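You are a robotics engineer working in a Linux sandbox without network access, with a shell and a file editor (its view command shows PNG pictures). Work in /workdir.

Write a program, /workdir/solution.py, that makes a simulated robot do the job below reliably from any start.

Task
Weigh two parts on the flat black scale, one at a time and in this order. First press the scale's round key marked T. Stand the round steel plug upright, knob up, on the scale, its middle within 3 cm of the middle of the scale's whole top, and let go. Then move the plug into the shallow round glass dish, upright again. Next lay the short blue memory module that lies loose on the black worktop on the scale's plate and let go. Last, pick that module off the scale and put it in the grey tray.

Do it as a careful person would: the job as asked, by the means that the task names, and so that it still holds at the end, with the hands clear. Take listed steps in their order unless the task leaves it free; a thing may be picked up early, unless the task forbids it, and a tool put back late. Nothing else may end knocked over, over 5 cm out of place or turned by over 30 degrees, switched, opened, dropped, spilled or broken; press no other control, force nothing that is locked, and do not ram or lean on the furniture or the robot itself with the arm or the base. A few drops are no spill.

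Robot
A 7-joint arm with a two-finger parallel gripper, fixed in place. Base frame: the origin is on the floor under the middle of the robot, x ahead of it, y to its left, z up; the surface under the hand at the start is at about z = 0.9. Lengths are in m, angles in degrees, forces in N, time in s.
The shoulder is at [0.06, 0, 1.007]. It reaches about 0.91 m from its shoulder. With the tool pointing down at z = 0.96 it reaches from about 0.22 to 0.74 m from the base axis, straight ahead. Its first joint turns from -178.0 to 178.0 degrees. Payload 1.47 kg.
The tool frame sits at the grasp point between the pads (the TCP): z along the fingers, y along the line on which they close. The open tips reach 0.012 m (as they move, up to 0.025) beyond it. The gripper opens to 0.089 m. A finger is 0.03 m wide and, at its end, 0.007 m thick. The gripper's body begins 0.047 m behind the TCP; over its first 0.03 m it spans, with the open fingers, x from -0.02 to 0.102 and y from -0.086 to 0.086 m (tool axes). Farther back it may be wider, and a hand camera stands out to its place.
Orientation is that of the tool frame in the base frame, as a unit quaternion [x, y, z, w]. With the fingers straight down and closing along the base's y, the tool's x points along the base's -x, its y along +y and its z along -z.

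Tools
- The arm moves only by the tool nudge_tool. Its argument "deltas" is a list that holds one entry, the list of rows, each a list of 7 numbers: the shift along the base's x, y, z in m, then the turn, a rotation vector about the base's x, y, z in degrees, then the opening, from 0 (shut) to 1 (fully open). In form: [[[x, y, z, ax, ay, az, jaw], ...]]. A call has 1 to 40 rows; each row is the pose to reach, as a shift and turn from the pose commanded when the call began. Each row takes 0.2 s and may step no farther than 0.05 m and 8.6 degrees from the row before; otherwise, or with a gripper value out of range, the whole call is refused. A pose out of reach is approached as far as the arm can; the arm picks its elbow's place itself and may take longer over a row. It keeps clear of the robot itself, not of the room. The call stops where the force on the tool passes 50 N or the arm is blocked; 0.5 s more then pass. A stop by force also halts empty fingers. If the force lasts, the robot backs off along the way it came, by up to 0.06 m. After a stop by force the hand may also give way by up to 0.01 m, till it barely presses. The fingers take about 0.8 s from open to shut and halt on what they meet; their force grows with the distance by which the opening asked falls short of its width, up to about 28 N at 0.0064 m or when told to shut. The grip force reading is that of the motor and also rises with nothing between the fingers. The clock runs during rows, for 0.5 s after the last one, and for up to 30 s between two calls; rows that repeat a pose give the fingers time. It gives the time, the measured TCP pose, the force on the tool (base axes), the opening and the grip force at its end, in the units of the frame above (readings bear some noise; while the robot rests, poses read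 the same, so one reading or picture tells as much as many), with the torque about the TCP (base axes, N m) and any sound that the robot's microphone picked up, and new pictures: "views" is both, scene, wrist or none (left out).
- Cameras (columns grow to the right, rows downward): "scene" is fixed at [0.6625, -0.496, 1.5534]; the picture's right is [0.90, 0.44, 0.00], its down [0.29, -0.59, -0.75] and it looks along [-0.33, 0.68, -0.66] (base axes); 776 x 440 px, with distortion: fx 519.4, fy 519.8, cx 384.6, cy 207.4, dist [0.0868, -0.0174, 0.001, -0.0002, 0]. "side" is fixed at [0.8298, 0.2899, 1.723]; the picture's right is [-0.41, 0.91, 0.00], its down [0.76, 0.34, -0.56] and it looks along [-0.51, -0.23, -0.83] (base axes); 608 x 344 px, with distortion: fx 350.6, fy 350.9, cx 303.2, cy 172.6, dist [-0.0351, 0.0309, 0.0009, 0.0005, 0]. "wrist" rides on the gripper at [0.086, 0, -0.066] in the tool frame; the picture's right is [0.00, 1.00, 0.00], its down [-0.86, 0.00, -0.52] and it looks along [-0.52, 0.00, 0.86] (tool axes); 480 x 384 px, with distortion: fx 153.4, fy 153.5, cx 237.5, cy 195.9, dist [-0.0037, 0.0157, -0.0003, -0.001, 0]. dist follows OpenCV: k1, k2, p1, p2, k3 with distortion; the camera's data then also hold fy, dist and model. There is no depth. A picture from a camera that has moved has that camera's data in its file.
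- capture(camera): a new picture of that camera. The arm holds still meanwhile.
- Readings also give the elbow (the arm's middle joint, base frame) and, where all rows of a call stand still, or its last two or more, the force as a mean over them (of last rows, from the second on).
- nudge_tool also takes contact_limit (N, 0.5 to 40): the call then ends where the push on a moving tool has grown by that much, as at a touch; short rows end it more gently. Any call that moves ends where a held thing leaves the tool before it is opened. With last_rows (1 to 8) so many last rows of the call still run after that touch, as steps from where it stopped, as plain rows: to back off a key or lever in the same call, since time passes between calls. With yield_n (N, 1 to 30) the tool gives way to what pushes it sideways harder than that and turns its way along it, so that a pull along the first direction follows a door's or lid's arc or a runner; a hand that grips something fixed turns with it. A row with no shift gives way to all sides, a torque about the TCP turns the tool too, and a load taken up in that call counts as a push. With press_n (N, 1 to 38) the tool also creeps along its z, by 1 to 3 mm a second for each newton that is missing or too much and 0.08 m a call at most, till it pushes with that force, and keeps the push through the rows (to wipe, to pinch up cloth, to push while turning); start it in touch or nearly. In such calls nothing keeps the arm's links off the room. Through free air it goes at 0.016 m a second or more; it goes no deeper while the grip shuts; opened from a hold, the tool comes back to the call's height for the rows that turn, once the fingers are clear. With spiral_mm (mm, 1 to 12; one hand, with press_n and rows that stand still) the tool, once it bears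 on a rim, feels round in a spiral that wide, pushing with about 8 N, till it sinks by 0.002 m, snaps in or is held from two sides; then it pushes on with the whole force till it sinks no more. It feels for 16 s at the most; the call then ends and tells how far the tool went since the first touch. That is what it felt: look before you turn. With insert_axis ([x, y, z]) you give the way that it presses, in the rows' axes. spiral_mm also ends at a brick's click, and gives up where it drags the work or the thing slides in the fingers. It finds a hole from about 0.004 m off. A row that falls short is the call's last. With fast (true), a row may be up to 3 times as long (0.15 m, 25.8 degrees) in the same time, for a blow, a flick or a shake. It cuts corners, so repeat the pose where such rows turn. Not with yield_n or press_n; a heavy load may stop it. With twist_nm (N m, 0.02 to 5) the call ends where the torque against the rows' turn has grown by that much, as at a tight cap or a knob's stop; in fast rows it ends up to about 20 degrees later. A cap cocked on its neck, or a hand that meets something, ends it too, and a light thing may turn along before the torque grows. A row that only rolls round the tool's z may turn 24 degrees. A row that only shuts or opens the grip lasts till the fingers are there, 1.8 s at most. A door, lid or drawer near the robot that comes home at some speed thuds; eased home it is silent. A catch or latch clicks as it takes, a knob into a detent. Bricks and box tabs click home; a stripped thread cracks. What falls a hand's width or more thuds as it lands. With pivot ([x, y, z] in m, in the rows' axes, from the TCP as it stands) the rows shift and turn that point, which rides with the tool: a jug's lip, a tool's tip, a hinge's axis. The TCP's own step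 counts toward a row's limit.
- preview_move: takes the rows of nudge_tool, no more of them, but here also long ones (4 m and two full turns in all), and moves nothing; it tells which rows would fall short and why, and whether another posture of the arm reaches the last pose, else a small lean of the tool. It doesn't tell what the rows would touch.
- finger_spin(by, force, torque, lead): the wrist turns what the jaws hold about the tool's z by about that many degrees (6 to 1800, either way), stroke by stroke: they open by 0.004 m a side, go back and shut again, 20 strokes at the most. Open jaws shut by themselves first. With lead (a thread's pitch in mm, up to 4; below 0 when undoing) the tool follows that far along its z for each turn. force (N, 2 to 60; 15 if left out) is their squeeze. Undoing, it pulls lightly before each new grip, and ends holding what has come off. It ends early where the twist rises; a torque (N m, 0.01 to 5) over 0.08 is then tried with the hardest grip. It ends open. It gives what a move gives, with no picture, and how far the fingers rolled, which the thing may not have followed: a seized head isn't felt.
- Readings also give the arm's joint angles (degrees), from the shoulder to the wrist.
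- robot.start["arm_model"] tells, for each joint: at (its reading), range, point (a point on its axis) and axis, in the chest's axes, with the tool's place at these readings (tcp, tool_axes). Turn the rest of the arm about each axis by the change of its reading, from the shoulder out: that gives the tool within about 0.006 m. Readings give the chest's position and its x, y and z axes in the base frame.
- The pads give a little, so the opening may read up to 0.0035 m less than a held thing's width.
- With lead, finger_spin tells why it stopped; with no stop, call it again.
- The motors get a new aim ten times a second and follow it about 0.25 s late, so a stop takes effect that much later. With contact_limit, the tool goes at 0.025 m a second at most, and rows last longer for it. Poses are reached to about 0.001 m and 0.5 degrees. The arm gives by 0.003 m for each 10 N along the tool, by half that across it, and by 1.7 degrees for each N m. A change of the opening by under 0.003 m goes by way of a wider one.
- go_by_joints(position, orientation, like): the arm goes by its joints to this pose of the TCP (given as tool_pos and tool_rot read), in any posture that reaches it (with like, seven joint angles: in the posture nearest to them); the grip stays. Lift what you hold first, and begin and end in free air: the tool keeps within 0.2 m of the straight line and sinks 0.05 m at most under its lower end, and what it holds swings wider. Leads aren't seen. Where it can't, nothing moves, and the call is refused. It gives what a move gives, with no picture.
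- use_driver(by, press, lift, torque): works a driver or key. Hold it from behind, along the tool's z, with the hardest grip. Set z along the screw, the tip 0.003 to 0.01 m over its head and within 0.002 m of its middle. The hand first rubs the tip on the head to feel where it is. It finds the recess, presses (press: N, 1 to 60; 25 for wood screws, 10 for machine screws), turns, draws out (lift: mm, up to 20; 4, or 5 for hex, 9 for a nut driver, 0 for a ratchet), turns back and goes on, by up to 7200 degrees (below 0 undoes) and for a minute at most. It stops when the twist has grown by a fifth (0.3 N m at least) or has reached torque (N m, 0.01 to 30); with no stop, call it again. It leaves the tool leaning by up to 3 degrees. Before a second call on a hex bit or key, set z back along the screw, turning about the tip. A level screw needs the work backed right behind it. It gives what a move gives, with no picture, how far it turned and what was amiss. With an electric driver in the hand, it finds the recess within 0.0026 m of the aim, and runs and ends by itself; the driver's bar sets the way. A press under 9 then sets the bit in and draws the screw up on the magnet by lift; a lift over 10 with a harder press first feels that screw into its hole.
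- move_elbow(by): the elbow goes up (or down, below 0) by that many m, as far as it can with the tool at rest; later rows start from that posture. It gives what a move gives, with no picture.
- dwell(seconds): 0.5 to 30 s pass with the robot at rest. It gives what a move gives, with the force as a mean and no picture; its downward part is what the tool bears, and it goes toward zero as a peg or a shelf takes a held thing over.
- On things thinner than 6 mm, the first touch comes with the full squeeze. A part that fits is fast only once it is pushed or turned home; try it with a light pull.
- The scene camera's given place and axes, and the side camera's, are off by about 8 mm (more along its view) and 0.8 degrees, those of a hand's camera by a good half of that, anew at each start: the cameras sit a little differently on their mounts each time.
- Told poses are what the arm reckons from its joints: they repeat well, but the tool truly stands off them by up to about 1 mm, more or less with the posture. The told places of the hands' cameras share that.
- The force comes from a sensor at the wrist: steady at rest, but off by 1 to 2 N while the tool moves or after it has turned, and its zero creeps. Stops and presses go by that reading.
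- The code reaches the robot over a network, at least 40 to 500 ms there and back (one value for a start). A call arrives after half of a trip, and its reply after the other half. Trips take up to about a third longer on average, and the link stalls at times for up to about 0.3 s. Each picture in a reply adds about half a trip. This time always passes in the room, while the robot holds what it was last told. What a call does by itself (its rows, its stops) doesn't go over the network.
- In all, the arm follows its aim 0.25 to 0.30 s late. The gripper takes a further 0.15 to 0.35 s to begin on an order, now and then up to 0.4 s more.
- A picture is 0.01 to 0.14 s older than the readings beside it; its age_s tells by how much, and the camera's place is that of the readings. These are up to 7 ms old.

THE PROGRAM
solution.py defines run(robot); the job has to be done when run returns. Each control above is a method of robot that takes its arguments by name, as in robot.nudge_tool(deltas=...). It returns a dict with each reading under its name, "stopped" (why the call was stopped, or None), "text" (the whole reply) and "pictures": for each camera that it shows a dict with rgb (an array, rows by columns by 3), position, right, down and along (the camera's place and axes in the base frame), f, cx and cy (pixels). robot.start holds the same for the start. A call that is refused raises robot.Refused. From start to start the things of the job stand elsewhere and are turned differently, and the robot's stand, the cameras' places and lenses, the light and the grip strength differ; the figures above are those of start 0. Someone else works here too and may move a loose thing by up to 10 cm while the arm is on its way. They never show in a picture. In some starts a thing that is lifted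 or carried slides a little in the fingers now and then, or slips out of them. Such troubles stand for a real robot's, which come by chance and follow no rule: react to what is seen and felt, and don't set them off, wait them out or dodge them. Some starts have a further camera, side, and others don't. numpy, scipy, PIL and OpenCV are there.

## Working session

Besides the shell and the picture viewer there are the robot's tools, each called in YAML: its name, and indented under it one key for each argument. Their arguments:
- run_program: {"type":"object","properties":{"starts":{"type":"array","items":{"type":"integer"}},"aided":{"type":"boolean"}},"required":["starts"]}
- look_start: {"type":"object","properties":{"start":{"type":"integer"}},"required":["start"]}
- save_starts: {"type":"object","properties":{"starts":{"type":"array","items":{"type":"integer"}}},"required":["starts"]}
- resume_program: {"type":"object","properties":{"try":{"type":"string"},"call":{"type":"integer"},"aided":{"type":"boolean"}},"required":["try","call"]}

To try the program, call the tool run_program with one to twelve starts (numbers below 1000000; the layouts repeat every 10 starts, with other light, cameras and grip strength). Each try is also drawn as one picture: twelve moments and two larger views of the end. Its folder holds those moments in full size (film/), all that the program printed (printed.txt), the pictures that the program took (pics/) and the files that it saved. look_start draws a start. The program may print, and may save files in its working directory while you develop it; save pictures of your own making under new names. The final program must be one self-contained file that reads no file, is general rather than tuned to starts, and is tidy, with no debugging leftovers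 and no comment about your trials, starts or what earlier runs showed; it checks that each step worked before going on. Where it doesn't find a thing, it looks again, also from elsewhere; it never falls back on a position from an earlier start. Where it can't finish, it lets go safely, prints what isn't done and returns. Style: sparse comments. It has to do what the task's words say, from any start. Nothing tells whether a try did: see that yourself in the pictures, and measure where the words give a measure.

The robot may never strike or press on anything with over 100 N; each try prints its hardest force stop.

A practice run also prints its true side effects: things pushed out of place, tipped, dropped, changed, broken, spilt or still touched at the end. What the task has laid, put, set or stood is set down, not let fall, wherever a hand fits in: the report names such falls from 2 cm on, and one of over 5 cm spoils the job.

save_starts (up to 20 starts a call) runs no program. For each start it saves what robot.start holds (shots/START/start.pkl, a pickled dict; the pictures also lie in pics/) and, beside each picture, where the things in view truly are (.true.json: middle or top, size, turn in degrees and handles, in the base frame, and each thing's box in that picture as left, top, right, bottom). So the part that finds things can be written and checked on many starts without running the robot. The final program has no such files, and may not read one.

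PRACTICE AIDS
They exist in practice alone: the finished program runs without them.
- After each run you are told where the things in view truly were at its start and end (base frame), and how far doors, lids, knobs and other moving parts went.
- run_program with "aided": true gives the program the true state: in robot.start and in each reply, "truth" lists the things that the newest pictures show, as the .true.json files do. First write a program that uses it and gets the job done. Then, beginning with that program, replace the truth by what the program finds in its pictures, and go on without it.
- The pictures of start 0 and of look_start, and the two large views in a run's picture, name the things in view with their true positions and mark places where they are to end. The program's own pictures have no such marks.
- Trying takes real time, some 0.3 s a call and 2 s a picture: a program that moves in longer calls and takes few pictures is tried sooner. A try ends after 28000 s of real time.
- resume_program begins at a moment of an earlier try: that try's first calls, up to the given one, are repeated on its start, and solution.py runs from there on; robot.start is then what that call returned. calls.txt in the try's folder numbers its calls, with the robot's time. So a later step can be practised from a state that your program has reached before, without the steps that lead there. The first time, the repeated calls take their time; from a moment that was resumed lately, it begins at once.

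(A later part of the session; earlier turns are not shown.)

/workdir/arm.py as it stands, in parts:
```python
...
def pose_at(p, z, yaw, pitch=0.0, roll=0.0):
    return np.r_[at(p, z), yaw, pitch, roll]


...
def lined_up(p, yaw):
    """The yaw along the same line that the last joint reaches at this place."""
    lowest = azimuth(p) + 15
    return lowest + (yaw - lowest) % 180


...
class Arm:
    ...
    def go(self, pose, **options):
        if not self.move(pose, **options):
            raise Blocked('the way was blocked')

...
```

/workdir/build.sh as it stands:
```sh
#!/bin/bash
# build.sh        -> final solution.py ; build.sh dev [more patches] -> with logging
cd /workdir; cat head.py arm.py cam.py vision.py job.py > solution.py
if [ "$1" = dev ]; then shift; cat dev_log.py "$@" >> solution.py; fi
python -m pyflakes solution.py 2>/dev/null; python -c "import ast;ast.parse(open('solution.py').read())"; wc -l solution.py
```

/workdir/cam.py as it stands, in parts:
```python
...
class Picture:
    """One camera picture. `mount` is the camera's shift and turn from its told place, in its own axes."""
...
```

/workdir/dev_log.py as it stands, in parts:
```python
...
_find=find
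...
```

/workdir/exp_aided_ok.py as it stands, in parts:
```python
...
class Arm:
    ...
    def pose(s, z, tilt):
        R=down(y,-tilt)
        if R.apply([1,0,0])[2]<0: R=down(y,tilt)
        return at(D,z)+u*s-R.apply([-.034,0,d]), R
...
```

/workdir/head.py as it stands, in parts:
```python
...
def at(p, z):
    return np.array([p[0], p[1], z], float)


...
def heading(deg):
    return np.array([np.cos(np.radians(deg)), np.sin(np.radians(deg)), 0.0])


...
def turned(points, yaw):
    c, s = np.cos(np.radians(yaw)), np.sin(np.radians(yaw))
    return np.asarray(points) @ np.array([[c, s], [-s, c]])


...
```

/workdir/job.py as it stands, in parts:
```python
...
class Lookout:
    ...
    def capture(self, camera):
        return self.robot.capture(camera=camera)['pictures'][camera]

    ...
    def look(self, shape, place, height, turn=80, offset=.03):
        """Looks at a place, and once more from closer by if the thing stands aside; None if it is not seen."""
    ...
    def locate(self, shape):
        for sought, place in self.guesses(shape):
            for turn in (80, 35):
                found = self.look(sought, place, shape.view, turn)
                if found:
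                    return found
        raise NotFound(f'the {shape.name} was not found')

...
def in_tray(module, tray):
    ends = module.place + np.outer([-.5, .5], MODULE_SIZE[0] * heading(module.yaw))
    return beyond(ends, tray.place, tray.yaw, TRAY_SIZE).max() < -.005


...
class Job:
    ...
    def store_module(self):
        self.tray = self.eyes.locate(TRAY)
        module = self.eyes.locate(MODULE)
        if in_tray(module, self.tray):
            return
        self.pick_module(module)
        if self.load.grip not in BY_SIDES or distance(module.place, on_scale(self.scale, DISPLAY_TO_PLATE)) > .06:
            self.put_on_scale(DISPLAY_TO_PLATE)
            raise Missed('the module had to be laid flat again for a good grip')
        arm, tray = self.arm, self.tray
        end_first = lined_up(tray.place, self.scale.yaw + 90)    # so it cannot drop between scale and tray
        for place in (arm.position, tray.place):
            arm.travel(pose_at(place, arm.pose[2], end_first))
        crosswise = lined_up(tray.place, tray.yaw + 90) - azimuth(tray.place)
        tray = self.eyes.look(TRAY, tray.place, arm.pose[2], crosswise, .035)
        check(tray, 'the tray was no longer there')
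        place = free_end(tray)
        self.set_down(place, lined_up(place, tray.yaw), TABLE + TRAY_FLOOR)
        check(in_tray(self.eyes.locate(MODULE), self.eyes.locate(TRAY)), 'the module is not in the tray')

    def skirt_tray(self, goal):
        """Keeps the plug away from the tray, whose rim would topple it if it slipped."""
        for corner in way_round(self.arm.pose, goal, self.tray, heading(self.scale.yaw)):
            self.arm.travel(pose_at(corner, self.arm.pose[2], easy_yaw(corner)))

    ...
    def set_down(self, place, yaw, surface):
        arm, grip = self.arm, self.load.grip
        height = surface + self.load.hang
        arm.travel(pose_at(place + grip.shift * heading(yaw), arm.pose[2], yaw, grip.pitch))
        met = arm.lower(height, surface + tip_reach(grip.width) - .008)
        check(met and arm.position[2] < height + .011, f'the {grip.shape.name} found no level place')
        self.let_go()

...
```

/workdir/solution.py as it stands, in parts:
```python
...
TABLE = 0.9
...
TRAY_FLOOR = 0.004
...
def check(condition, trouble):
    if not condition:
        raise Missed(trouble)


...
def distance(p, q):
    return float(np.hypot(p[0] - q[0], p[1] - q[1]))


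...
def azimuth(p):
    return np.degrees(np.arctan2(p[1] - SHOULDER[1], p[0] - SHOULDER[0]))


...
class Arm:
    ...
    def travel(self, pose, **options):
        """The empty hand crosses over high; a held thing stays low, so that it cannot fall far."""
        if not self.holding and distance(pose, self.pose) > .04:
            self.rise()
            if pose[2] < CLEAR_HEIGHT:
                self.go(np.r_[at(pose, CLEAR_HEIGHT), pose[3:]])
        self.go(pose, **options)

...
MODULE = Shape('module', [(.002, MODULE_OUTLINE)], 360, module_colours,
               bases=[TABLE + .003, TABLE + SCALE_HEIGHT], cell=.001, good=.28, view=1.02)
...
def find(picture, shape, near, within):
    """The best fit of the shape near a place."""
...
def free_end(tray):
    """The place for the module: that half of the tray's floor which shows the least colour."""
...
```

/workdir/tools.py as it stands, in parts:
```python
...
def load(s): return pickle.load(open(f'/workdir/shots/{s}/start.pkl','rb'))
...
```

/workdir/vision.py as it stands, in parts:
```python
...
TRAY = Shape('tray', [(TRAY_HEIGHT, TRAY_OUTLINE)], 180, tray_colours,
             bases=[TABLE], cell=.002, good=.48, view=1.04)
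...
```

run_program:
  starts: [60,61,62,63,64,65,66,67,68,69]
  aided: false

```text
start 60: the program ran to its end; ended at 355 s after 167 calls; force stops 0; side effects: laptop memory module was let fall 3 cm into its place; picture: runs/041_start60/film.png
truly, at the start (base frame, m): bench scale tare button middle [0.579, -0.135, 0.919], slid to -0.0 (shut 0.0, open 0.002); plug middle [0.38, 0.026, 0.913], turned -108.0 degrees; bench scale pan top [0.614, -0.022, 0.918], turned -45.0 degrees; glass dish middle [0.362, 0.291, 0.907], turned 13.0 degrees; laptop memory module middle [0.596, 0.233, 0.905], turned 117.0 degrees; laptop tray middle [0.476, 0.162, 0.916], turned 146.0 degrees; bench scale middle [0.601, -0.035, 0.909], turned -45.0 degrees; pump plug middle [0.802, -0.155, 1.07], turned -45.0 degrees
truly, at the end (base frame, m): bench scale tare button middle [0.579, -0.135, 0.919], slid to -0.0 (shut 0.0, open 0.002); plug middle [0.357, 0.299, 0.917], turned -43.0 degrees; bench scale pan top [0.614, -0.022, 0.918], turned -45.0 degrees; glass dish middle [0.357, 0.298, 0.907], turned 13.0 degrees; laptop memory module middle [0.508, 0.124, 0.907], turned 125.0 degrees; laptop tray middle [0.476, 0.162, 0.916], turned 146.0 degrees; laptop memory module middle [0.516, 0.158, 0.905], turned 153.0 degrees; memory module middle [0.591, 0.254, 0.902], turned -55.0 degrees; memory module middle [0.598, 0.297, 0.901], turned -54.0 degrees; thin PTFE tubing middle [0.572, 0.393, 0.972]; thick silicone tubing middle [0.688, 0.308, 0.969]; bench scale middle [0.601, -0.035, 0.909], turned -45.0 degrees; flow cell middle [0.527, 0.418, 0.943], turned -66.0 degrees; thick silicone tubing middle [0.631, 0.386, 0.937]; white tube clamp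 middle [0.719, 0.339, 0.988], turned to -0.0 degrees (shut 0.0, open 60.0); tube clamp catch middle [0.689, 0.382, 0.977], slid to -0.0 (shut 0.0, open 0.005)
truly, parts that move: bench scale tare button slides from 0 (shut) to 2 (open) mm: -0 at the start, -0 to 1.5 on the way, -0 at the end; white tube clamp turns from 0 (shut) to 60 (open) degrees: -0 at the start, -0 to -0 on the way, -0 at the end; tube clamp catch slides from 0 (shut) to 5 (open) mm: -0 at the start, -0 to -0 on the way, -0 at the end
All steps are done.

start 61: the program ran to its end; ended at 280 s after 128 calls; force stops 0; side effects: none; picture: runs/041_start61/film.png
truly, at the start (base frame, m): bench scale tare button middle [0.614, -0.029, 0.919], slid to -0.0 (shut 0.0, open 0.002); plug middle [0.37, 0.174, 0.913], turned 146.0 degrees; bench scale pan top [0.649, 0.084, 0.918], turned -45.0 degrees; glass dish middle [0.209, 0.327, 0.907], turned 162.0 degrees; laptop memory module middle [0.631, 0.339, 0.905], turned 117.0 degrees; laptop tray middle [0.45, 0.293, 0.916], turned 147.0 degrees; bench scale middle [0.636, 0.071, 0.909], turned -45.0 degrees; pump plug middle [0.837, -0.049, 1.07], turned -45.0 degrees
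truly, at the end (base frame, m): bench scale tare button middle [0.614, -0.029, 0.919], slid to -0.0 (shut 0.0, open 0.002); plug middle [0.204, 0.333, 0.917], turned 171.0 degrees; bench scale pan top [0.649, 0.084, 0.918], turned -45.0 degrees; glass dish middle [0.204, 0.333, 0.907], turned 163.0 degrees; laptop memory module middle [0.411, 0.316, 0.906], turned 148.0 degrees; laptop tray middle [0.45, 0.293, 0.916], turned 147.0 degrees; laptop memory module middle [0.49, 0.289, 0.905], turned 154.0 degrees; memory module middle [0.626, 0.36, 0.901], turned -54.0 degrees; flow cell middle [0.563, 0.524, 0.943], turned -66.0 degrees; memory module middle [0.634, 0.403, 0.901], turned -54.0 degrees; thin PTFE tubing middle [0.607, 0.499, 0.972]; memory module middle [0.458, 0.586, 0.933], turned -71.0 degrees; memory module middle [0.467, 0.591, 0.92], turned -71.0 degrees; thick silicone tubing middle [0.638, 0.531, 1.087]; memory module middle [0.442, 0.597, 0.919], turned -71.0 degrees; white vent plug middle [0.537, 0.606, 1.034], turned -45.0 degrees
truly, parts that move: bench scale tare button slides from 0 (shut) to 2 (open) mm: -0 at the start, -0 to 1.5 on the way, -0 at the end; white tube clamp turns from 0 (shut) to 60 (open) degrees: -0 at the start, -0 to -0 on the way, -0 at the end; pump power switch turns from -14 (shut) to 14 (open) degrees: 14 at the start, 14 to 14 on the way, 14 at the end; tube clamp catch slides from 0 (shut) to 5 (open) mm: -0 at the start, -0 to -0 on the way, -0 at the end
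All steps are done.

start 62: the program ran to its end; ended at 298 s after 127 calls; force stops 0; side effects: none; picture: runs/041_start62/film.png
truly, at the start (base frame, m): bench scale tare button middle [0.615, -0.099, 0.919], slid to -0.0 (shut 0.0, open 0.002); plug middle [0.403, 0.038, 0.913], turned -64.0 degrees; bench scale pan top [0.649, 0.013, 0.918], turned -45.0 degrees; glass dish middle [0.352, 0.126, 0.907], turned 137.0 degrees; laptop memory module middle [0.631, 0.268, 0.905], turned 117.0 degrees; laptop tray middle [0.425, 0.241, 0.916], turned -45.0 degrees; bench scale middle [0.636, 0.0, 0.909], turned -45.0 degrees; laptop memory module middle [0.386, 0.253, 0.905], turned -38.0 degrees
truly, at the end (base frame, m): bench scale tare button middle [0.615, -0.099, 0.919], slid to -0.0 (shut 0.0, open 0.002); plug middle [0.346, 0.133, 0.917], turned -15.0 degrees; bench scale pan top [0.649, 0.013, 0.918], turned -45.0 degrees; glass dish middle [0.346, 0.133, 0.907], turned 139.0 degrees; laptop memory module middle [0.455, 0.212, 0.906], turned 134.0 degrees; laptop tray middle [0.425, 0.241, 0.916], turned -45.0 degrees; laptop memory module middle [0.386, 0.253, 0.905], turned -38.0 degrees; flow cell middle [0.563, 0.453, 0.943], turned -66.0 degrees; memory module middle [0.626, 0.29, 0.901], turned -54.0 degrees; thin PTFE tubing middle [0.607, 0.428, 0.972]; memory module middle [0.634, 0.332, 0.901], turned -54.0 degrees; memory module middle [0.458, 0.515, 0.933], turned -71.0 degrees; memory module middle [0.467, 0.521, 0.92], turned -71.0 degrees; memory module middle [0.442, 0.527, 0.919], turned -71.0 degrees; memory module middle [0.429, 0.531, 0.919], turned -71.0 degrees; slotted board rack middle [0.453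, 0.529, 0.915], turned -71.0 degrees
truly, parts that move: bench scale tare button slides from 0 (shut) to 2 (open) mm: -0 at the start, -0 to 1.5 on the way, -0 at the end; white tube clamp turns from 0 (shut) to 60 (open) degrees: -0 at the start, -0 to -0 on the way, -0 at the end; max key slides from 0 (shut) to 2 (open) mm: -0 at the start, -0 to -0 on the way, -0 at the end; tube clamp catch slides from 0 (shut) to 5 (open) mm: -0 at the start, -0 to -0 on the way, -0 at the end; run key slides from 0 (shut) to 2 (open) mm: -0 at the start, -0 to -0 on the way, -0 at the end; reverse key slides from 0 (shut) to 2 (open) mm: -0 at the start, -0 to -0 on the way, -0 at the end; zero key slides from 0 (shut) to 2 (open) mm: -0 at the start, -0 to -0 on the way, -0 at the end
All steps are done.

start 63: the program ran to its end; ended at 301 s after 129 calls; force stops 0; side effects: none; picture: runs/041_start63/film.png
truly, at the start (base frame, m): bench scale tare button middle [0.65, -0.064, 0.919], slid to -0.0 (shut 0.0, open 0.002); plug middle [0.501, 0.059, 0.913], turned -129.0 degrees; bench scale pan top [0.684, 0.048, 0.918], turned -45.0 degrees; glass dish middle [0.334, 0.26, 0.907], turned -64.0 degrees; laptop memory module middle [0.666, 0.304, 0.905], turned 117.0 degrees; laptop tray middle [0.516, 0.219, 0.916], turned -45.0 degrees; laptop memory module middle [0.478, 0.231, 0.905], turned -38.0 degrees; bench scale middle [0.672, 0.036, 0.909], turned -45.0 degrees; memory module middle [0.665, 0.327, 0.902], turned -54.0 degrees
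truly, at the end (base frame, m): bench scale tare button middle [0.65, -0.064, 0.919], slid to -0.0 (shut 0.0, open 0.002); plug middle [0.328, 0.266, 0.917], turned -81.0 degrees; bench scale pan top [0.684, 0.048, 0.918], turned -45.0 degrees; glass dish middle [0.328, 0.266, 0.907], turned -65.0 degrees; laptop memory module middle [0.542, 0.19, 0.906], turned 135.0 degrees; laptop tray middle [0.516, 0.219, 0.916], turned -45.0 degrees; laptop memory module middle [0.478, 0.231, 0.905], turned -38.0 degrees; memory module middle [0.661, 0.325, 0.901], turned -54.0 degrees; memory module middle [0.669, 0.368, 0.901], turned -54.0 degrees; thin PTFE tubing middle [0.642, 0.464, 0.972]; flow cell middle [0.598, 0.489, 0.943], turned -66.0 degrees; luer collar middle [0.678, 0.479, 1.056], turned -38.0 degrees; thick silicone tubing middle [0.758, 0.379, 0.969]; bench scale middle [0.672, 0.036, 0.909], turned -45.0 degrees; luer collar middle [0.711, 0.465, 1.007], turned -49.0 degrees; thick silicone tubing middle [0.673, 0.496, 1.087]
truly, parts that move: bench scale tare button slides from 0 (shut) to 2 (open) mm: -0 at the start, -0 to 1.5 on the way, -0 at the end; white tube clamp turns from 0 (shut) to 60 (open) degrees: -0 at the start, -0 to -0 on the way, -0 at the end; tube clamp catch slides from 0 (shut) to 5 (open) mm: -0 at the start, -0 to -0 on the way, -0 at the end
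All steps are done.

start 64: the program ran to its end; ended at 312 s after 138 calls; force stops 0; side effects: none; picture: runs/041_start64/film.png
truly, at the start (base frame, m): bench scale tare button middle [0.615, -0.17, 0.919], slid to -0.0 (shut 0.0, open 0.002); plug middle [0.418, -0.019, 0.913], turned 57.0 degrees; bench scale pan top [0.649, -0.058, 0.918], turned -45.0 degrees; glass dish middle [0.268, 0.231, 0.907], turned -164.0 degrees; laptop memory module middle [0.631, 0.198, 0.905], turned 117.0 degrees; laptop tray middle [0.496, 0.127, 0.916], turned -26.0 degrees; laptop memory module middle [0.455, 0.126, 0.905], turned -19.0 degrees; bench scale middle [0.636, -0.07, 0.909], turned -45.0 degrees; memory module middle [0.63, 0.221, 0.902], turned -54.0 degrees; memory module middle [0.634, 0.262, 0.901], turned -54.0 degrees; luer collar middle [0.647, 0.372, 1.136], turned -46.0 degrees; thin PTFE tubing middle [0.607, 0.358, 0.972]; luer socket middle [0.64, 0.368, 1.048], turned -38.0 degrees; luer collar middle [0.642, 0.373, 1.056], turned -38.0 degrees; thick silicone tubing middle [0.638, 0.39, 1.087]; flow cell middle [0.563, 0.383, 0.943], turned -66.0 degrees
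truly, at the end (base frame, m): bench scale tare button middle [0.615, -0.17, 0.919], slid to -0.0 (shut 0.0, open 0.002); plug middle [0.26, 0.237, 0.917], turned 115.0 degrees; bench scale pan top [0.649, -0.058, 0.918], turned -45.0 degrees; glass dish middle [0.26, 0.237, 0.907], turned -167.0 degrees; laptop memory module middle [0.529, 0.107, 0.906], turned 154.0 degrees; laptop tray middle [0.496, 0.127, 0.916], turned -26.0 degrees; laptop memory module middle [0.455, 0.126, 0.905], turned -19.0 degrees; memory module middle [0.626, 0.219, 0.901], turned -54.0 degrees; memory module middle [0.634, 0.262, 0.901], turned -54.0 degrees; thin PTFE tubing middle [0.607, 0.358, 0.972]; flow cell middle [0.563, 0.383, 0.943], turned -66.0 degrees; luer socket middle [0.64, 0.368, 1.048], turned -38.0 degrees; luer collar middle [0.642, 0.373, 1.056], turned -38.0 degrees; thick silicone tubing middle [0.723, 0.273, 0.969]; thick silicone tubing middle [0.638, 0.39, 1.087]; thick silicone tubing middle [0.666, 0.351, 0.937]
truly, parts that move: bench scale tare button slides from 0 (shut) to 2 (open) mm: -0 at the start, -0 to 1.5 on the way, -0 at the end; white tube clamp turns from 0 (shut) to 60 (open) degrees: -0 at the start, -0 to -0 on the way, -0 at the end; pump rotor turns from 0 (shut) to 360 (open) degrees: -0 at the start, -0 to -0 on the way, -0 at the end; right reagent cupboard door turns from 0 (shut) to 108 (open) degrees: 0 at the start, 0 to 0 on the way, 0 at the end; tube clamp catch slides from 0 (shut) to 5 (open) mm: -0 at the start, -0 to -0 on the way, -0 at the end
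All steps are done.

start 65: the program ran to its end; ended at 291 s after 128 calls; force stops 0; side effects: none; picture: runs/041_start65/film.png
truly, at the start (base frame, m): bench scale tare button middle [0.579, -0.135, 0.919], slid to -0.0 (shut 0.0, open 0.002); plug middle [0.344, 0.025, 0.913], turned -91.0 degrees; bench scale pan top [0.614, -0.022, 0.918], turned -45.0 degrees; glass dish middle [0.237, 0.269, 0.907], turned 66.0 degrees; laptop memory module middle [0.596, 0.233, 0.905], turned 117.0 degrees; laptop tray middle [0.466, 0.142, 0.916], turned 107.0 degrees; laptop memory module middle [0.494, 0.114, 0.905], turned 114.0 degrees; thick silicone tubing middle [0.603, 0.425, 1.087]; bench scale middle [0.601, -0.035, 0.909], turned -45.0 degrees; memory module middle [0.594, 0.256, 0.902], turned -54.0 degrees; memory module middle [0.598, 0.297, 0.901], turned -54.0 degrees; flow cell middle [0.527, 0.418, 0.943], turned -66.0 degrees; bluish PTFE tubing middle [0.62, 0.45, 1.075]; luer collar middle [0.596, 0.471, 1.078], turned -100.0 degrees; thick silicone tubing middle [0.688, 0.308, 0.969]; white vent plug middle [0.502, 0.5, 1.034], turned -45.0 degrees
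truly, at the end (base frame, m): bench scale tare button middle [0.579, -0.135, 0.919], slid to -0.0 (shut 0.0, open 0.002); plug middle [0.231, 0.276, 0.917], turned -42.0 degrees; bench scale pan top [0.614, -0.022, 0.918], turned -45.0 degrees; glass dish middle [0.231, 0.276, 0.907], turned 67.0 degrees; laptop memory module middle [0.454, 0.186, 0.906], turned 108.0 degrees; laptop tray middle [0.466, 0.142, 0.916], turned 107.0 degrees; laptop memory module middle [0.494, 0.114, 0.905], turned 114.0 degrees; memory module middle [0.591, 0.254, 0.902], turned -54.0 degrees; memory module middle [0.598, 0.297, 0.901], turned -54.0 degrees; thick silicone tubing middle [0.688, 0.308, 0.969]; flow cell middle [0.527, 0.418, 0.943], turned -66.0 degrees; bench scale middle [0.601, -0.035, 0.909], turned -45.0 degrees; thick silicone tubing middle [0.631, 0.386, 0.937]; thick silicone tubing middle [0.603, 0.425, 1.087]; white vent plug middle [0.589, 0.452, 1.008], turned -45.0 degrees; white tube clamp middle [0.719, 0.339, 0.988], turned to -0.0 degrees (shut 0.0, open 60.0)
truly, parts that move: bench scale tare button slides from 0 (shut) to 2 (open) mm: -0 at the start, -0 to 1.5 on the way, -0 at the end; white tube clamp turns from 0 (shut) to 60 (open) degrees: -0 at the start, -0 to -0 on the way, -0 at the end; pump power switch turns from -14 (shut) to 14 (open) degrees: 14 at the start, 14 to 14 on the way, 14 at the end; right reagent cupboard door turns from 0 (shut) to 108 (open) degrees: 0 at the start, 0 to 0 on the way, 0 at the end; left reagent cupboard door turns from 0 (shut) to 108 (open) degrees: 0 at the start, 0 to 0 on the way, 0 at the end; tube clamp catch slides from 0 (shut) to 5 (open) mm: -0 at the start, -0 to -0 on the way, -0 at the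 end; run key slides from 0 (shut) to 2 (open) mm: -0 at the start, -0 to -0 on the way, -0 at the end
All steps are done.

start 66: the program ran to its end; ended at 304 s after 148 calls; force stops 0; side effects: laptop memory module was let fall 4 cm into its place; picture: runs/041_start66/film.png
truly, at the start (base frame, m): bench scale tare button middle [0.65, -0.064, 0.919], slid to -0.0 (shut 0.0, open 0.002); plug middle [0.428, 0.079, 0.913], turned 144.0 degrees; bench scale pan top [0.684, 0.048, 0.918], turned -45.0 degrees; glass dish middle [0.291, 0.235, 0.907], turned -8.0 degrees; laptop memory module middle [0.666, 0.304, 0.905], turned 117.0 degrees; laptop tray middle [0.516, 0.219, 0.916], turned -45.0 degrees
truly, at the end (base frame, m): bench scale tare button middle [0.65, -0.064, 0.919], slid to -0.0 (shut 0.0, open 0.002); plug middle [0.284, 0.242, 0.917], turned -173.0 degrees; bench scale pan top [0.684, 0.048, 0.918], turned -45.0 degrees; glass dish middle [0.285, 0.242, 0.907], turned -8.0 degrees; laptop memory module middle [0.528, 0.229, 0.906], turned 104.0 degrees; laptop tray middle [0.516, 0.219, 0.916], turned -45.0 degrees; laptop memory module middle [0.478, 0.231, 0.905], turned -38.0 degrees; memory module middle [0.661, 0.325, 0.901], turned -54.0 degrees; memory module middle [0.669, 0.368, 0.901], turned -54.0 degrees; thin PTFE tubing middle [0.642, 0.464, 0.972]; flow cell middle [0.598, 0.489, 0.943], turned -66.0 degrees; luer socket middle [0.676, 0.474, 1.048], turned -38.0 degrees; thick silicone tubing middle [0.758, 0.379, 0.969]; luer collar middle [0.678, 0.479, 1.056], turned -38.0 degrees; thick silicone tubing middle [0.701, 0.457, 0.937]; luer collar middle [0.711, 0.465, 1.007], turned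 -49.0 degrees
truly, parts that move: bench scale tare button slides from 0 (shut) to 2 (open) mm: -0 at the start, -0 to 1.5 on the way, -0 at the end; white tube clamp turns from 0 (shut) to 60 (open) degrees: -0 at the start, -0 to -0 on the way, -0 at the end; tube clamp catch slides from 0 (shut) to 5 (open) mm: -0 at the start, -0 to -0 on the way, -0 at the end
All steps are done.

start 67: the program ran to its end; ended at 310 s after 132 calls; force stops 0; side effects: none; picture: runs/041_start67/film.png
truly, at the start (base frame, m): bench scale tare button middle [0.614, -0.029, 0.919], slid to -0.0 (shut 0.0, open 0.002); plug middle [0.27, 0.231, 0.913], turned 132.0 degrees; bench scale pan top [0.649, 0.084, 0.918], turned -45.0 degrees; glass dish middle [0.389, 0.401, 0.907], turned 145.0 degrees; laptop memory module middle [0.631, 0.339, 0.905], turned 117.0 degrees; laptop tray middle [0.481, 0.255, 0.916], turned -45.0 degrees; bench scale middle [0.636, 0.071, 0.909], turned -45.0 degrees; pump plug middle [0.837, -0.049, 1.07], turned -45.0 degrees
truly, at the end (base frame, m): bench scale tare button middle [0.614, -0.029, 0.919], slid to -0.0 (shut 0.0, open 0.002); plug middle [0.385, 0.407, 0.917], turned 146.0 degrees; bench scale pan top [0.649, 0.084, 0.918], turned -45.0 degrees; glass dish middle [0.385, 0.407, 0.907], turned 147.0 degrees; laptop memory module middle [0.513, 0.226, 0.906], turned 135.0 degrees; laptop tray middle [0.481, 0.255, 0.916], turned -45.0 degrees; laptop memory module middle [0.442, 0.267, 0.905], turned -38.0 degrees; memory module middle [0.626, 0.36, 0.901], turned -55.0 degrees; memory module middle [0.634, 0.403, 0.901], turned -54.0 degrees; thin PTFE tubing middle [0.607, 0.499, 0.972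]; flow cell middle [0.563, 0.524, 0.943], turned -66.0 degrees; luer socket middle [0.64, 0.51, 1.048], turned -38.0 degrees; luer collar middle [0.642, 0.515, 1.056], turned -38.0 degrees; thick silicone tubing middle [0.723, 0.414, 0.969]; bench scale middle [0.636, 0.071, 0.909], turned -45.0 degrees; luer collar middle [0.676, 0.5, 1.007], turned -49.0 degrees
truly, parts that move: bench scale tare button slides from 0 (shut) to 2 (open) mm: -0 at the start, -0 to 1.5 on the way, -0 at the end; white tube clamp turns from 0 (shut) to 60 (open) degrees: -0 at the start, -0 to -0 on the way, -0 at the end; pump power switch turns from -14 (shut) to 14 (open) degrees: 14 at the start, 14 to 14 on the way, 14 at the end; tube clamp catch slides from 0 (shut) to 5 (open) mm: -0 at the start, -0 to -0 on the way, -0 at the end
All steps are done.

start 68: the program ran to its end; ended at 289 s after 129 calls; force stops 0; side effects: none; picture: runs/041_start68/film.png
truly, at the start (base frame, m): bench scale tare button middle [0.685, -0.099, 0.919], slid to -0.0 (shut 0.0, open 0.002); plug middle [0.485, 0.05, 0.913], turned -34.0 degrees; bench scale pan top [0.72, 0.013, 0.918], turned -45.0 degrees; glass dish middle [0.251, 0.292, 0.907], turned -13.0 degrees; laptop memory module middle [0.702, 0.268, 0.905], turned 117.0 degrees; laptop tray middle [0.522, 0.214, 0.916], turned -40.0 degrees; laptop memory module middle [0.483, 0.223, 0.905], turned -33.0 degrees; memory module middle [0.528, 0.516, 0.933], turned -71.0 degrees; memory module middle [0.5, 0.531, 0.919], turned -71.0 degrees; memory module middle [0.513, 0.527, 0.919], turned -71.0 degrees; memory module middle [0.538, 0.521, 0.92], turned -71.0 degrees; slotted board rack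 middle [0.524, 0.529, 0.915], turned -71.0 degrees; flow cell middle [0.633, 0.453, 0.943], turned -66.0 degrees; white vent plug middle [0.565, 0.565, 1.014], turned -45.0 degrees; white vent plug middle [0.608, 0.535, 1.034], turned -45.0 degrees; bluish PTFE tubing middle [0.568, 0.59, 1.057]
truly, at the end (base frame, m): bench scale tare button middle [0.685, -0.099, 0.919], slid to -0.0 (shut 0.0, open 0.002); plug middle [0.245, 0.299, 0.917], turned 15.0 degrees; bench scale pan top [0.72, 0.013, 0.918], turned -45.0 degrees; glass dish middle [0.245, 0.299, 0.907], turned -11.0 degrees; laptop memory module middle [0.555, 0.185, 0.906], turned 140.0 degrees; laptop tray middle [0.522, 0.214, 0.916], turned -40.0 degrees; laptop memory module middle [0.483, 0.223, 0.905], turned -33.0 degrees; memory module middle [0.697, 0.29, 0.901], turned -54.0 degrees; memory module middle [0.705, 0.332, 0.901], turned -54.0 degrees; thin PTFE tubing middle [0.678, 0.429, 0.972]; flow cell middle [0.633, 0.453, 0.943], turned -66.0 degrees; luer socket middle [0.711, 0.439, 1.048], turned -38.0 degrees; luer collar middle [0.713, 0.444, 1.056], turned -38.0 degrees; memory module middle [0.528, 0.516, 0.933], turned -71.0 degrees; thick silicone tubing middle [0.709, 0.461, 1.087]; luer collar middle [0.747, 0.43, 1.007], turned -49.0 degrees
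truly, parts that move: bench scale tare button slides from 0 (shut) to 2 (open) mm: -0 at the start, -0 to 1.5 on the way, -0 at the end; white tube clamp turns from 0 (shut) to 60 (open) degrees: -0 at the start, -0 to -0 on the way, -0 at the end; right reagent cupboard door turns from 0 (shut) to 108 (open) degrees: 0 at the start, 0 to 0 on the way, 0 at the end; tube clamp catch slides from 0 (shut) to 5 (open) mm: -0 at the start, -0 to -0 on the way, -0 at the end
All steps are done.

start 69: the program ran to its end; ended at 348 s after 148 calls; force stops 0; side effects: laptop memory module was let fall 4 cm into its place; picture: runs/041_start69/film.png
truly, at the start (base frame, m): bench scale tare button middle [0.579, -0.135, 0.919], slid to -0.0 (shut 0.0, open 0.002); plug middle [0.338, 0.03, 0.913], turned 30.0 degrees; bench scale pan top [0.614, -0.022, 0.918], turned -45.0 degrees; glass dish middle [0.137, 0.232, 0.907], turned 40.0 degrees; laptop memory module middle [0.596, 0.233, 0.905], turned 117.0 degrees; laptop tray middle [0.445, 0.149, 0.916], turned -45.0 degrees; bench scale middle [0.601, -0.035, 0.909], turned -45.0 degrees; pump plug middle [0.802, -0.155, 1.07], turned -45.0 degrees
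truly, at the end (base frame, m): bench scale tare button middle [0.579, -0.135, 0.919], slid to -0.0 (shut 0.0, open 0.002); plug middle [0.123, 0.245, 0.917], turned 63.0 degrees; bench scale pan top [0.614, -0.022, 0.918], turned -45.0 degrees; glass dish middle [0.123, 0.245, 0.907], turned 37.0 degrees; laptop memory module middle [0.459, 0.161, 0.906], turned 83.0 degrees; laptop tray middle [0.445, 0.149, 0.916], turned -45.0 degrees; laptop memory module middle [0.407, 0.161, 0.905], turned -38.0 degrees; memory module middle [0.592, 0.255, 0.902], turned -54.0 degrees; memory module middle [0.598, 0.297, 0.901], turned -54.0 degrees; thin PTFE tubing middle [0.572, 0.393, 0.972]; flow cell middle [0.527, 0.418, 0.943], turned -66.0 degrees; thick silicone tubing middle [0.688, 0.308, 0.969]; thick silicone tubing middle [0.631, 0.386, 0.937]; luer collar middle [0.641, 0.394, 1.007], turned -49.0 degrees; luer socket middle [0.644, 0.395, 1.016], turned -49.0 degrees; thick silicone tubing middle [0.603, 0.425, 1.087]
truly, parts that move: bench scale tare button slides from 0 (shut) to 2 (open) mm: -0 at the start, -0 to 1.5 on the way, -0 at the end; white tube clamp turns from 0 (shut) to 60 (open) degrees: -0 at the start, -0 to -0 on the way, -0 at the end; pump power switch turns from -14 (shut) to 14 (open) degrees: 14 at the start, 14 to 14 on the way, 14 at the end; pump speed dial turns from 0 (shut) to 270 (open) degrees: 129.6 at the start, 129.6 to 129.6 on the way, 129.6 at the end; tube clamp catch slides from 0 (shut) to 5 (open) mm: -0 at the start, -0 to -0 on the way, -0 at the end; run key slides from 0 (shut) to 2 (open) mm: -0 at the start, -0 to -0 on the way, -0 at the end
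All steps are done.
```

```bash
cd /workdir && cp solution.py solution_final_041.py && cp job.py old/job_041.py; for s in 60 61 62 63 64 65 66 67 68 69; do echo "$s dwells: $(grep dwell runs/041_start$s/calls.txt | cut -d' ' -f1 | tr '\n' ' ')"; done; tail -18 runs/041_start61/calls.txt | tr '\n' ';'; echo; tail -18 runs/041_start65/calls.txt | tr '\n' ';'; ls runs/041_start61/pics | tail -8
```

```text
60 dwells: 43 59 83 139 162 
61 dwells: 40 96 
62 dwells: 40 95 
63 dwells: 41 97 
64 dwells: 40 106 
65 dwells: 41 96 
66 dwells: 41 96 118 143 
67 dwells: 44 100 
68 dwells: 41 97 
69 dwells: 54 119 143 
111 244.5 s nudge_tool;112 245.5 s nudge_tool;113 249.2 s nudge_tool;114 250.4 s nudge_tool;115 252.4 s nudge_tool;116 253.2 s nudge_tool;117 255.4 s nudge_tool;118 257.8 s nudge_tool;119 261.0 s nudge_tool;120 264.6 s nudge_tool;121 267.2 s nudge_tool;122 271.5 s nudge_tool;123 272.3 s nudge_tool;124 273.6 s nudge_tool;125 275.1 s nudge_tool;126 276.8 s nudge_tool;127 278.4 s nudge_tool;128 280.2 s nudge_tool;
111 255.1 s nudge_tool;112 256.2 s nudge_tool;113 260.0 s nudge_tool;114 261.3 s nudge_tool;115 263.4 s nudge_tool;116 264.4 s nudge_tool;117 266.9 s nudge_tool;118 269.0 s nudge_tool;119 271.9 s nudge_tool;120 275.7 s nudge_tool;121 278.4 s nudge_tool;122 282.6 s nudge_tool;123 283.6 s nudge_tool;124 284.9 s nudge_tool;125 286.4 s nudge_tool;126 287.5 s nudge_tool;127 288.9 s nudge_tool;128 290.8 s nudge_tool;131_wrist.json
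131_wrist.png
150_wrist.json
150_wrist.png
159_wrist.json
159_wrist.png
160_wrist.json
160_wrist.png
```

View /workdir/runs/041_start66/film.png

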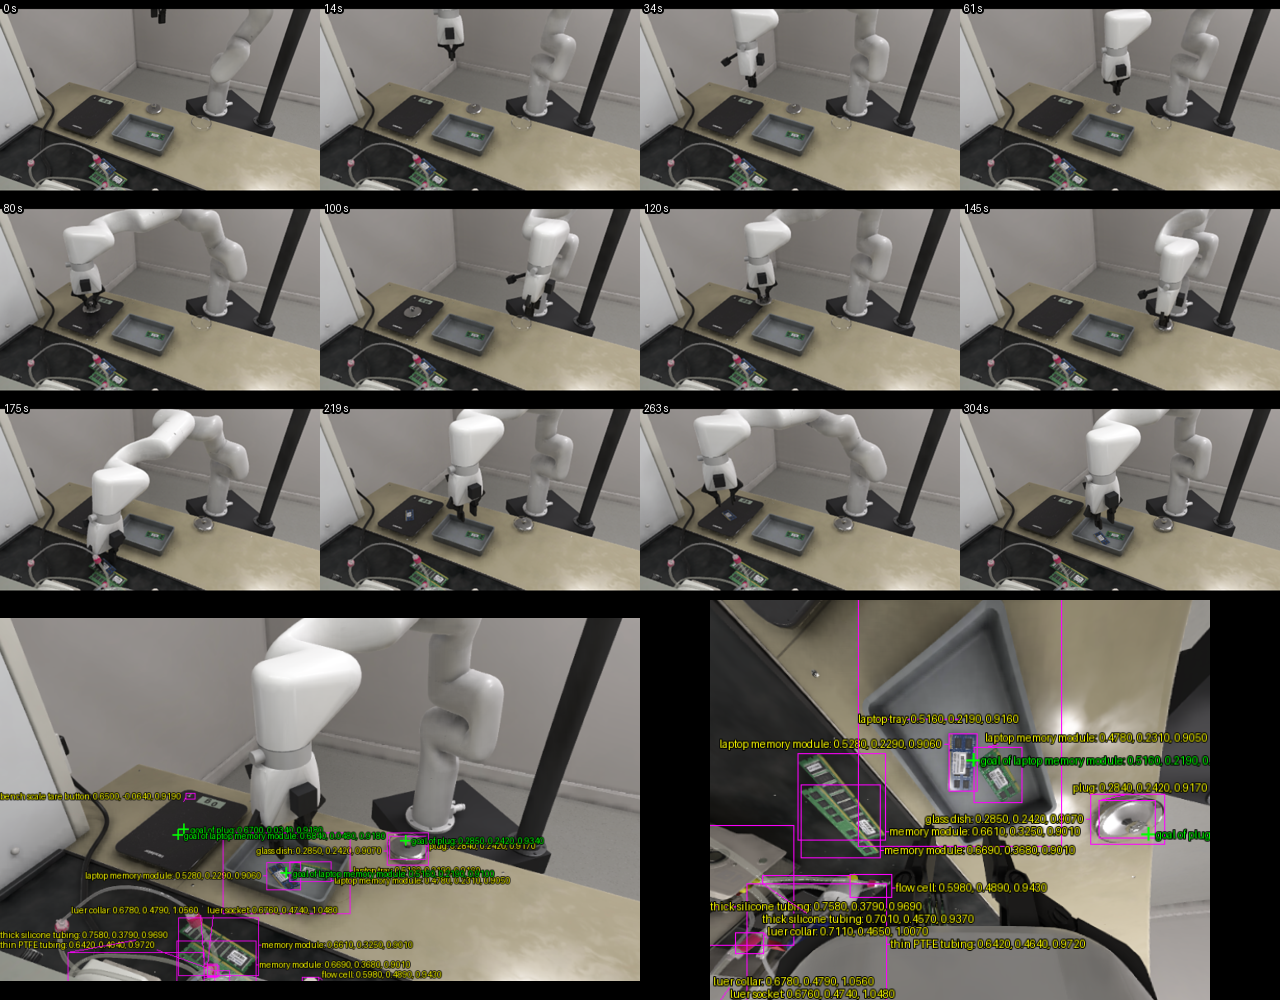

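```bash
cd /workdir && cat > dev_exp.py <<'E'

def run(robot):
    import time
    job=Job(robot); _R[0]=job; arm=job.arm
    arm.width=.018; arm.holding=False
    print(arm.position, arm.opening)
    T={t['name']:t for t in robot.capture(camera='scene').get('truth',[])}
    t=T['laptop tray']; c=at(t['centre'],.9); yaw=lined_up(c,t['yaw']); z=arm.pose[2]
    arm.go(pose_at(arm.pose,z,135))
    for off,turn in ((-.042,0),(0,0),(.02,0),(.042,0),(.035,90)):
        y=lined_up(c,yaw+turn)
        arm.go(pose_at(c+off*heading(y),z,y),rest=1,picture=True)
        p=Picture(arm.reply['pictures']['wrist'],None,arm.opening)
        t0=time.process_time(); f=_find(p,TRAY,c,.12); dt=time.process_time()-t0
        print(off,turn,'score',round(f.score,2),'err',(1000*turned((f.place-c)[:2],-yaw)).round(0),round(f.yaw-t['yaw']),round(dt,2))
E
./build.sh dev dev_exp.py
```

```text
1156 solution.py
```

resume_program:
  try: "041_start65"
  call: 116
  aided: true

```text
start 65: the program ran to its end; ended at 278 s after 7 calls; force stops 0; side effects: laptop memory is still touched; picture: runs/042_start65/film.png
truly, at the start (base frame, m): bench scale tare button middle [0.579, -0.135, 0.919], slid to -0.0 (shut 0.0, open 0.002); plug middle [0.344, 0.025, 0.913], turned -91.0 degrees; bench scale pan top [0.614, -0.022, 0.918], turned -45.0 degrees; glass dish middle [0.237, 0.269, 0.907], turned 66.0 degrees; laptop memory module middle [0.596, 0.233, 0.905], turned 117.0 degrees; laptop tray middle [0.466, 0.142, 0.916], turned 107.0 degrees; laptop memory module middle [0.494, 0.114, 0.905], turned 114.0 degrees; thick silicone tubing middle [0.603, 0.425, 1.087]; bench scale middle [0.601, -0.035, 0.909], turned -45.0 degrees; memory module middle [0.594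, 0.256, 0.902], turned -54.0 degrees; memory module middle [0.598, 0.297, 0.901], turned -54.0 degrees; flow cell middle [0.527, 0.418, 0.943], turned -66.0 degrees; bluish PTFE tubing middle [0.62, 0.45, 1.075]; luer collar middle [0.596, 0.471, 1.078], turned -100.0 degrees; thick silicone tubing middle [0.688, 0.308, 0.969]; white vent plug middle [0.502, 0.5, 1.034], turned -45.0 degrees
truly, at the end (base frame, m): bench scale tare button middle [0.579, -0.135, 0.919], slid to -0.0 (shut 0.0, open 0.002); plug middle [0.231, 0.276, 0.917], turned -42.0 degrees; bench scale pan top [0.614, -0.022, 0.918], turned -45.0 degrees; glass dish middle [0.231, 0.276, 0.907], turned 67.0 degrees; laptop memory module middle [0.432, 0.131, 0.943], turned -163.0 degrees; laptop tray middle [0.466, 0.142, 0.916], turned 107.0 degrees; laptop memory module middle [0.494, 0.114, 0.905], turned 114.0 degrees; memory module middle [0.591, 0.254, 0.902], turned -54.0 degrees; bench scale middle [0.601, -0.035, 0.909], turned -45.0 degrees; memory module middle [0.598, 0.297, 0.901], turned -54.0 degrees; flow cell middle [0.527, 0.418, 0.943], turned -66.0 degrees; thick silicone tubing middle [0.688, 0.308, 0.969]; memory module middle [0.422, 0.48, 0.933], turned -71.0 degrees; white tube clamp middle [0.719, 0.339, 0.988], turned to -0.0 degrees (shut 0.0, open 60.0); memory module middle [0.432, 0.485, 0.92], turned -71.0 degrees; white vent plug middle [0.589, 0.452, 1.008], turned -45.0 degrees
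truly, parts that move: bench scale tare button slides from 0 (shut) to 2 (open) mm: -0 at the start, -0 to 1.5 on the way, -0 at the end; white tube clamp turns from 0 (shut) to 60 (open) degrees: -0 at the start, -0 to -0 on the way, -0 at the end; pump power switch turns from -14 (shut) to 14 (open) degrees: 14 at the start, 14 to 14 on the way, 14 at the end; right reagent cupboard door turns from 0 (shut) to 108 (open) degrees: 0 at the start, 0 to 0 on the way, 0 at the end; left reagent cupboard door turns from 0 (shut) to 108 (open) degrees: 0 at the start, 0 to 0 on the way, 0 at the end; run key slides from 0 (shut) to 2 (open) mm: -0 at the start, -0 to -0 on the way, -0 at the end; reverse key slides from 0 (shut) to 2 (open) mm: -0 at the start, -0 to -0 on the way, -0 at the end; zero key slides from 0 (shut) to 2 (open) mm: -0 at the start, -0 to -0 on the way, -0 at the end
[ 0.6131 -0.0221  0.9665] 0.03
-0.042 0 score 0.32 err [-73. -16.] -61 0.19
0 0 score 0.43 err [ 0. -2.] 0 0.19
0.02 0 score 0.43 err [ 0. -2.] -1 0.17
0.042 0 score 0.33 err [ 8. -2.] -1 0.18
0.035 90 score 0.45 err [5. 0.] 1 0.19
```

resume_program:
  try: "041_start61"
  call: 116
  aided: true

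```text
start 61: the program ran to its end; ended at 266 s after 7 calls; force stops 0; side effects: laptop memory is still touched; picture: runs/043_start61/film.png
truly, at the start (base frame, m): bench scale tare button middle [0.614, -0.029, 0.919], slid to -0.0 (shut 0.0, open 0.002); plug middle [0.37, 0.174, 0.913], turned 146.0 degrees; bench scale pan top [0.649, 0.084, 0.918], turned -45.0 degrees; glass dish middle [0.209, 0.327, 0.907], turned 162.0 degrees; laptop memory module middle [0.631, 0.339, 0.905], turned 117.0 degrees; laptop tray middle [0.45, 0.293, 0.916], turned 147.0 degrees; bench scale middle [0.636, 0.071, 0.909], turned -45.0 degrees; pump plug middle [0.837, -0.049, 1.07], turned -45.0 degrees
truly, at the end (base frame, m): bench scale tare button middle [0.614, -0.029, 0.919], slid to -0.0 (shut 0.0, open 0.002); plug middle [0.204, 0.333, 0.917], turned 171.0 degrees; bench scale pan top [0.649, 0.084, 0.918], turned -45.0 degrees; glass dish middle [0.204, 0.333, 0.907], turned 163.0 degrees; laptop memory module middle [0.469, 0.322, 0.942], turned 57.0 degrees; laptop tray middle [0.45, 0.293, 0.916], turned 147.0 degrees; laptop memory module middle [0.49, 0.289, 0.905], turned 154.0 degrees; memory module middle [0.626, 0.36, 0.901], turned -54.0 degrees; memory module middle [0.634, 0.403, 0.901], turned -54.0 degrees; flow cell middle [0.563, 0.524, 0.943], turned -66.0 degrees; thin PTFE tubing middle [0.607, 0.499, 0.972]; thick silicone tubing middle [0.666, 0.492, 0.937]; memory module middle [0.458, 0.586, 0.933], turned -71.0 degrees; thick silicone tubing middle [0.723, 0.414, 0.969]; memory module middle [0.467, 0.591, 0.92], turned -71.0 degrees; memory module middle [0.442, 0.597, 0.919], turned -71.0 degrees
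truly, parts that move: bench scale tare button slides from 0 (shut) to 2 (open) mm: -0 at the start, -0 to 1.5 on the way, -0 at the end; white tube clamp turns from 0 (shut) to 60 (open) degrees: -0 at the start, -0 to -0 on the way, -0 at the end; right reagent cupboard door turns from 0 (shut) to 108 (open) degrees: 0 at the start, 0 to 0 on the way, 0 at the end; pump power switch turns from -14 (shut) to 14 (open) degrees: 14 at the start, 14 to 14 on the way, 14 at the end; tube clamp catch slides from 0 (shut) to 5 (open) mm: -0 at the start, -0 to -0 on the way, -0 at the end
[0.6514 0.0833 0.9655] 0.0301
-0.042 0 score 0.32 err [-1.  5.] 0 0.15
0 0 score 0.46 err [-1.  5.] 0 0.14
0.02 0 score 0.53 err [-1.  0.] 0 0.13
0.042 0 score 0.41 err [4. 5.] 0 0.13
0.035 90 score 0.58 err [2. 0.] 0 0.13
```

```bash
cd /workdir && python3 - <<'E'
s=open('job.py').read()
a=s.index("        arm, tray = self.arm, self.tray\n        end_first"); b=s.index("    def skirt_tray(self, goal):")
new='''        self.carry_to_tray()
        place = free_end(self.tray)
        self.set_down(place, lined_up(place, self.tray.yaw), TABLE + TRAY_FLOOR)
        check(in_tray(self.eyes.locate(MODULE), self.eyes.locate(TRAY)), 'the module is not in the tray')

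    def carry_to_tray(self):
        arm, tray = self.arm, self.tray
        end_first = lined_up(tray.place, self.scale.yaw + 90)    # so it cannot drop between scale and tray
        arm.travel(pose_at(arm.position, arm.pose[2], end_first))
        for yaw, offset in ((tray.yaw, .012), (tray.yaw + 90, .035)):
            turn = lined_up(tray.place, yaw) - azimuth(tray.place)
            seen = self.eyes.look(TRAY, tray.place, arm.pose[2], turn, offset)
            if seen:
                break
        check(seen and distance(seen.place, tray.place) < .015, 'the tray was no longer there')

'''
open('job.py','w').write(s[:a]+new+s[b:])
E
cat > t_free.py <<'E'
# free_end on the empty-hand tray pictures of earlier clean runs
import json,glob,sys,re,numpy as np
from PIL import Image
exec(open('solution.py').read())
TR={0:(.476,.162,.516,.158),1:(.45,.293,.49,.289),2:(.425,.241,.386,.253),3:(.516,.219,.478,.231),4:(.496,.127,.455,.126),5:(.466,.142,.494,.114),6:(.516,.219,.478,.231),7:(.481,.255,.442,.267),8:(.522,.214,.483,.223),9:(.445,.149,.407,.161)}
for d in sorted(glob.glob('runs/034_start*')+glob.glob('runs/041_start*')+glob.glob('runs/033_start*')+glob.glob('runs/028_start*')):
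    n=int(d.split('start')[1]); tx,ty,gx,gy=TR[n%10]; c=np.array([tx,ty,.9]); out=[]
    want=c+.03*heading(azimuth(c)+80)-.0863*heading(azimuth(c)+80)
    for j in sorted(glob.glob(d+'/pics/*_wrist.json'))[:-1]:
        D=json.load(open(j))
        if distance(D['position'],want)<.012 and abs(D['position'][2]-1.105)<.01:
            D['rgb']=np.array(Image.open(j[:-4]+'png').convert('RGB'))
            p=Picture(D,None,.038); t=find(p,TRAY,c,.03); e=free_end(t)
            out.append(f"{1000*distance(e,(gx,gy)):.0f}({t.score:.2f})")
    print(n,out)
E
./build.sh && python3 t_free.py
```

```text
1069 solution.py
30 ['75(0.71)', '75(0.70)']
31 ['80(0.65)', '80(0.64)', '19(0.64)']
32 ['82(0.61)', '82(0.60)', '82(0.61)']
33 ['87(0.61)', '87(0.60)']
34 ['81(0.68)', '81(0.68)']
35 ['79(0.58)', '84(0.58)']
36 ['75(0.54)', '75(0.55)']
37 ['84(0.59)', '80(0.57)', '80(0.58)']
38 ['83(0.74)', '83(0.73)']
39 ['77(0.73)', '77(0.73)', '77(0.71)', '77(0.74)', '77(0.73)']
40 ['78(0.59)', '70(0.60)', '69(0.64)']
41 ['85(0.55)', '84(0.58)', '85(0.59)']
42 ['74(0.48)', '75(0.48)', '76(0.49)', '75(0.48)']
43 ['75(0.69)', '75(0.67)', '75(0.71)', '75(0.72)']
44 ['87(0.67)', '87(0.70)', '87(0.69)']
45 ['79(0.62)', '79(0.65)', '79(0.66)']
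46 ['73(0.63)', '74(0.69)', '74(0.69)']
47 ['78(0.67)', '78(0.72)', '78(0.73)']
48 ['79(0.60)', '79(0.65)', '79(0.65)']
49 ['81(0.60)', '83(0.62)']
50 ['77(0.61)', '77(0.65)', '79(0.64)', '77(0.63)']
51 ['75(0.58)', '82(0.61)', '82(0.60)']
52 ['82(0.59)', '81(0.60)', '75(0.60)', '81(0.62)']
53 ['81(0.56)', '75(0.56)', '75(0.54)']
54 ['84(0.60)', '85(0.62)', '85(0.63)']
55 ['76(0.61)', '76(0.69)', '76(0.69)']
56 ['84(0.49)', '77(0.49)', '77(0.48)']
57 ['88(0.51)', '81(0.51)', '82(0.49)']
58 ['76(0.52)', '77(0.53)', '76(0.53)', '76(0.53)']
59 ['79(0.68)', '79(0.69)', '79(0.68)', '79(0.68)', '78(0.66)', '78(0.69)', '79(0.67)']
60 ['75(0.61)', '75(0.64)', '75(0.64)', '75(0.65)', '75(0.65)']
61 ['80(0.59)', '82(0.64)', '82(0.63)']
62 ['85(0.63)', '85(0.67)', '85(0.68)']
63 ['84(0.59)', '85(0.62)', '85(0.62)']
64 ['82(0.65)', '82(0.66)', '82(0.66)']
65 ['77(0.59)', '76(0.60)', '78(0.61)']
66 ['76(0.61)', '76(0.67)', '76(0.67)', '76(0.67)', '76(0.67)']
67 ['78(0.62)', '77(0.65)', '77(0.65)']
68 ['83(0.58)', '82(0.59)', '83(0.61)']
69 ['89(0.64)', '89(0.63)', '89(0.66)', '89(0.66)', '89(0.66)']
```

```bash
cd /workdir && ./build.sh && awk 'length>120' solution.py | wc -l && grep -n -E "open\(|truth|_log|pickle" solution.py; diff solution.py solution_final_041.py
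```

```text
1069 solution.py
0
822,827d821
<         self.carry_to_tray()
<         place = free_end(self.tray)
<         self.set_down(place, lined_up(place, self.tray.yaw), TABLE + TRAY_FLOOR)
<         check(in_tray(self.eyes.locate(MODULE), self.eyes.locate(TRAY)), 'the module is not in the tray')
< 
<     def carry_to_tray(self):
830,836c824,831
<         arm.travel(pose_at(arm.position, arm.pose[2], end_first))
<         for yaw, offset in ((tray.yaw, .012), (tray.yaw + 90, .035)):
<             turn = lined_up(tray.place, yaw) - azimuth(tray.place)
<             seen = self.eyes.look(TRAY, tray.place, arm.pose[2], turn, offset)
<             if seen:
<                 break
<         check(seen and distance(seen.place, tray.place) < .015, 'the tray was no longer there')
---
>         for place in (arm.position, tray.place):
>             arm.travel(pose_at(place, arm.pose[2], end_first))
>         crosswise = lined_up(tray.place, tray.yaw + 90) - azimuth(tray.place)
>         tray = self.eyes.look(TRAY, tray.place, arm.pose[2], crosswise, .035)
>         check(tray, 'the tray was no longer there')
>         place = free_end(tray)
>         self.set_down(place, lined_up(place, tray.yaw), TABLE + TRAY_FLOOR)
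>         check(in_tray(self.eyes.locate(MODULE), self.eyes.locate(TRAY)), 'the module is not in the tray')
```

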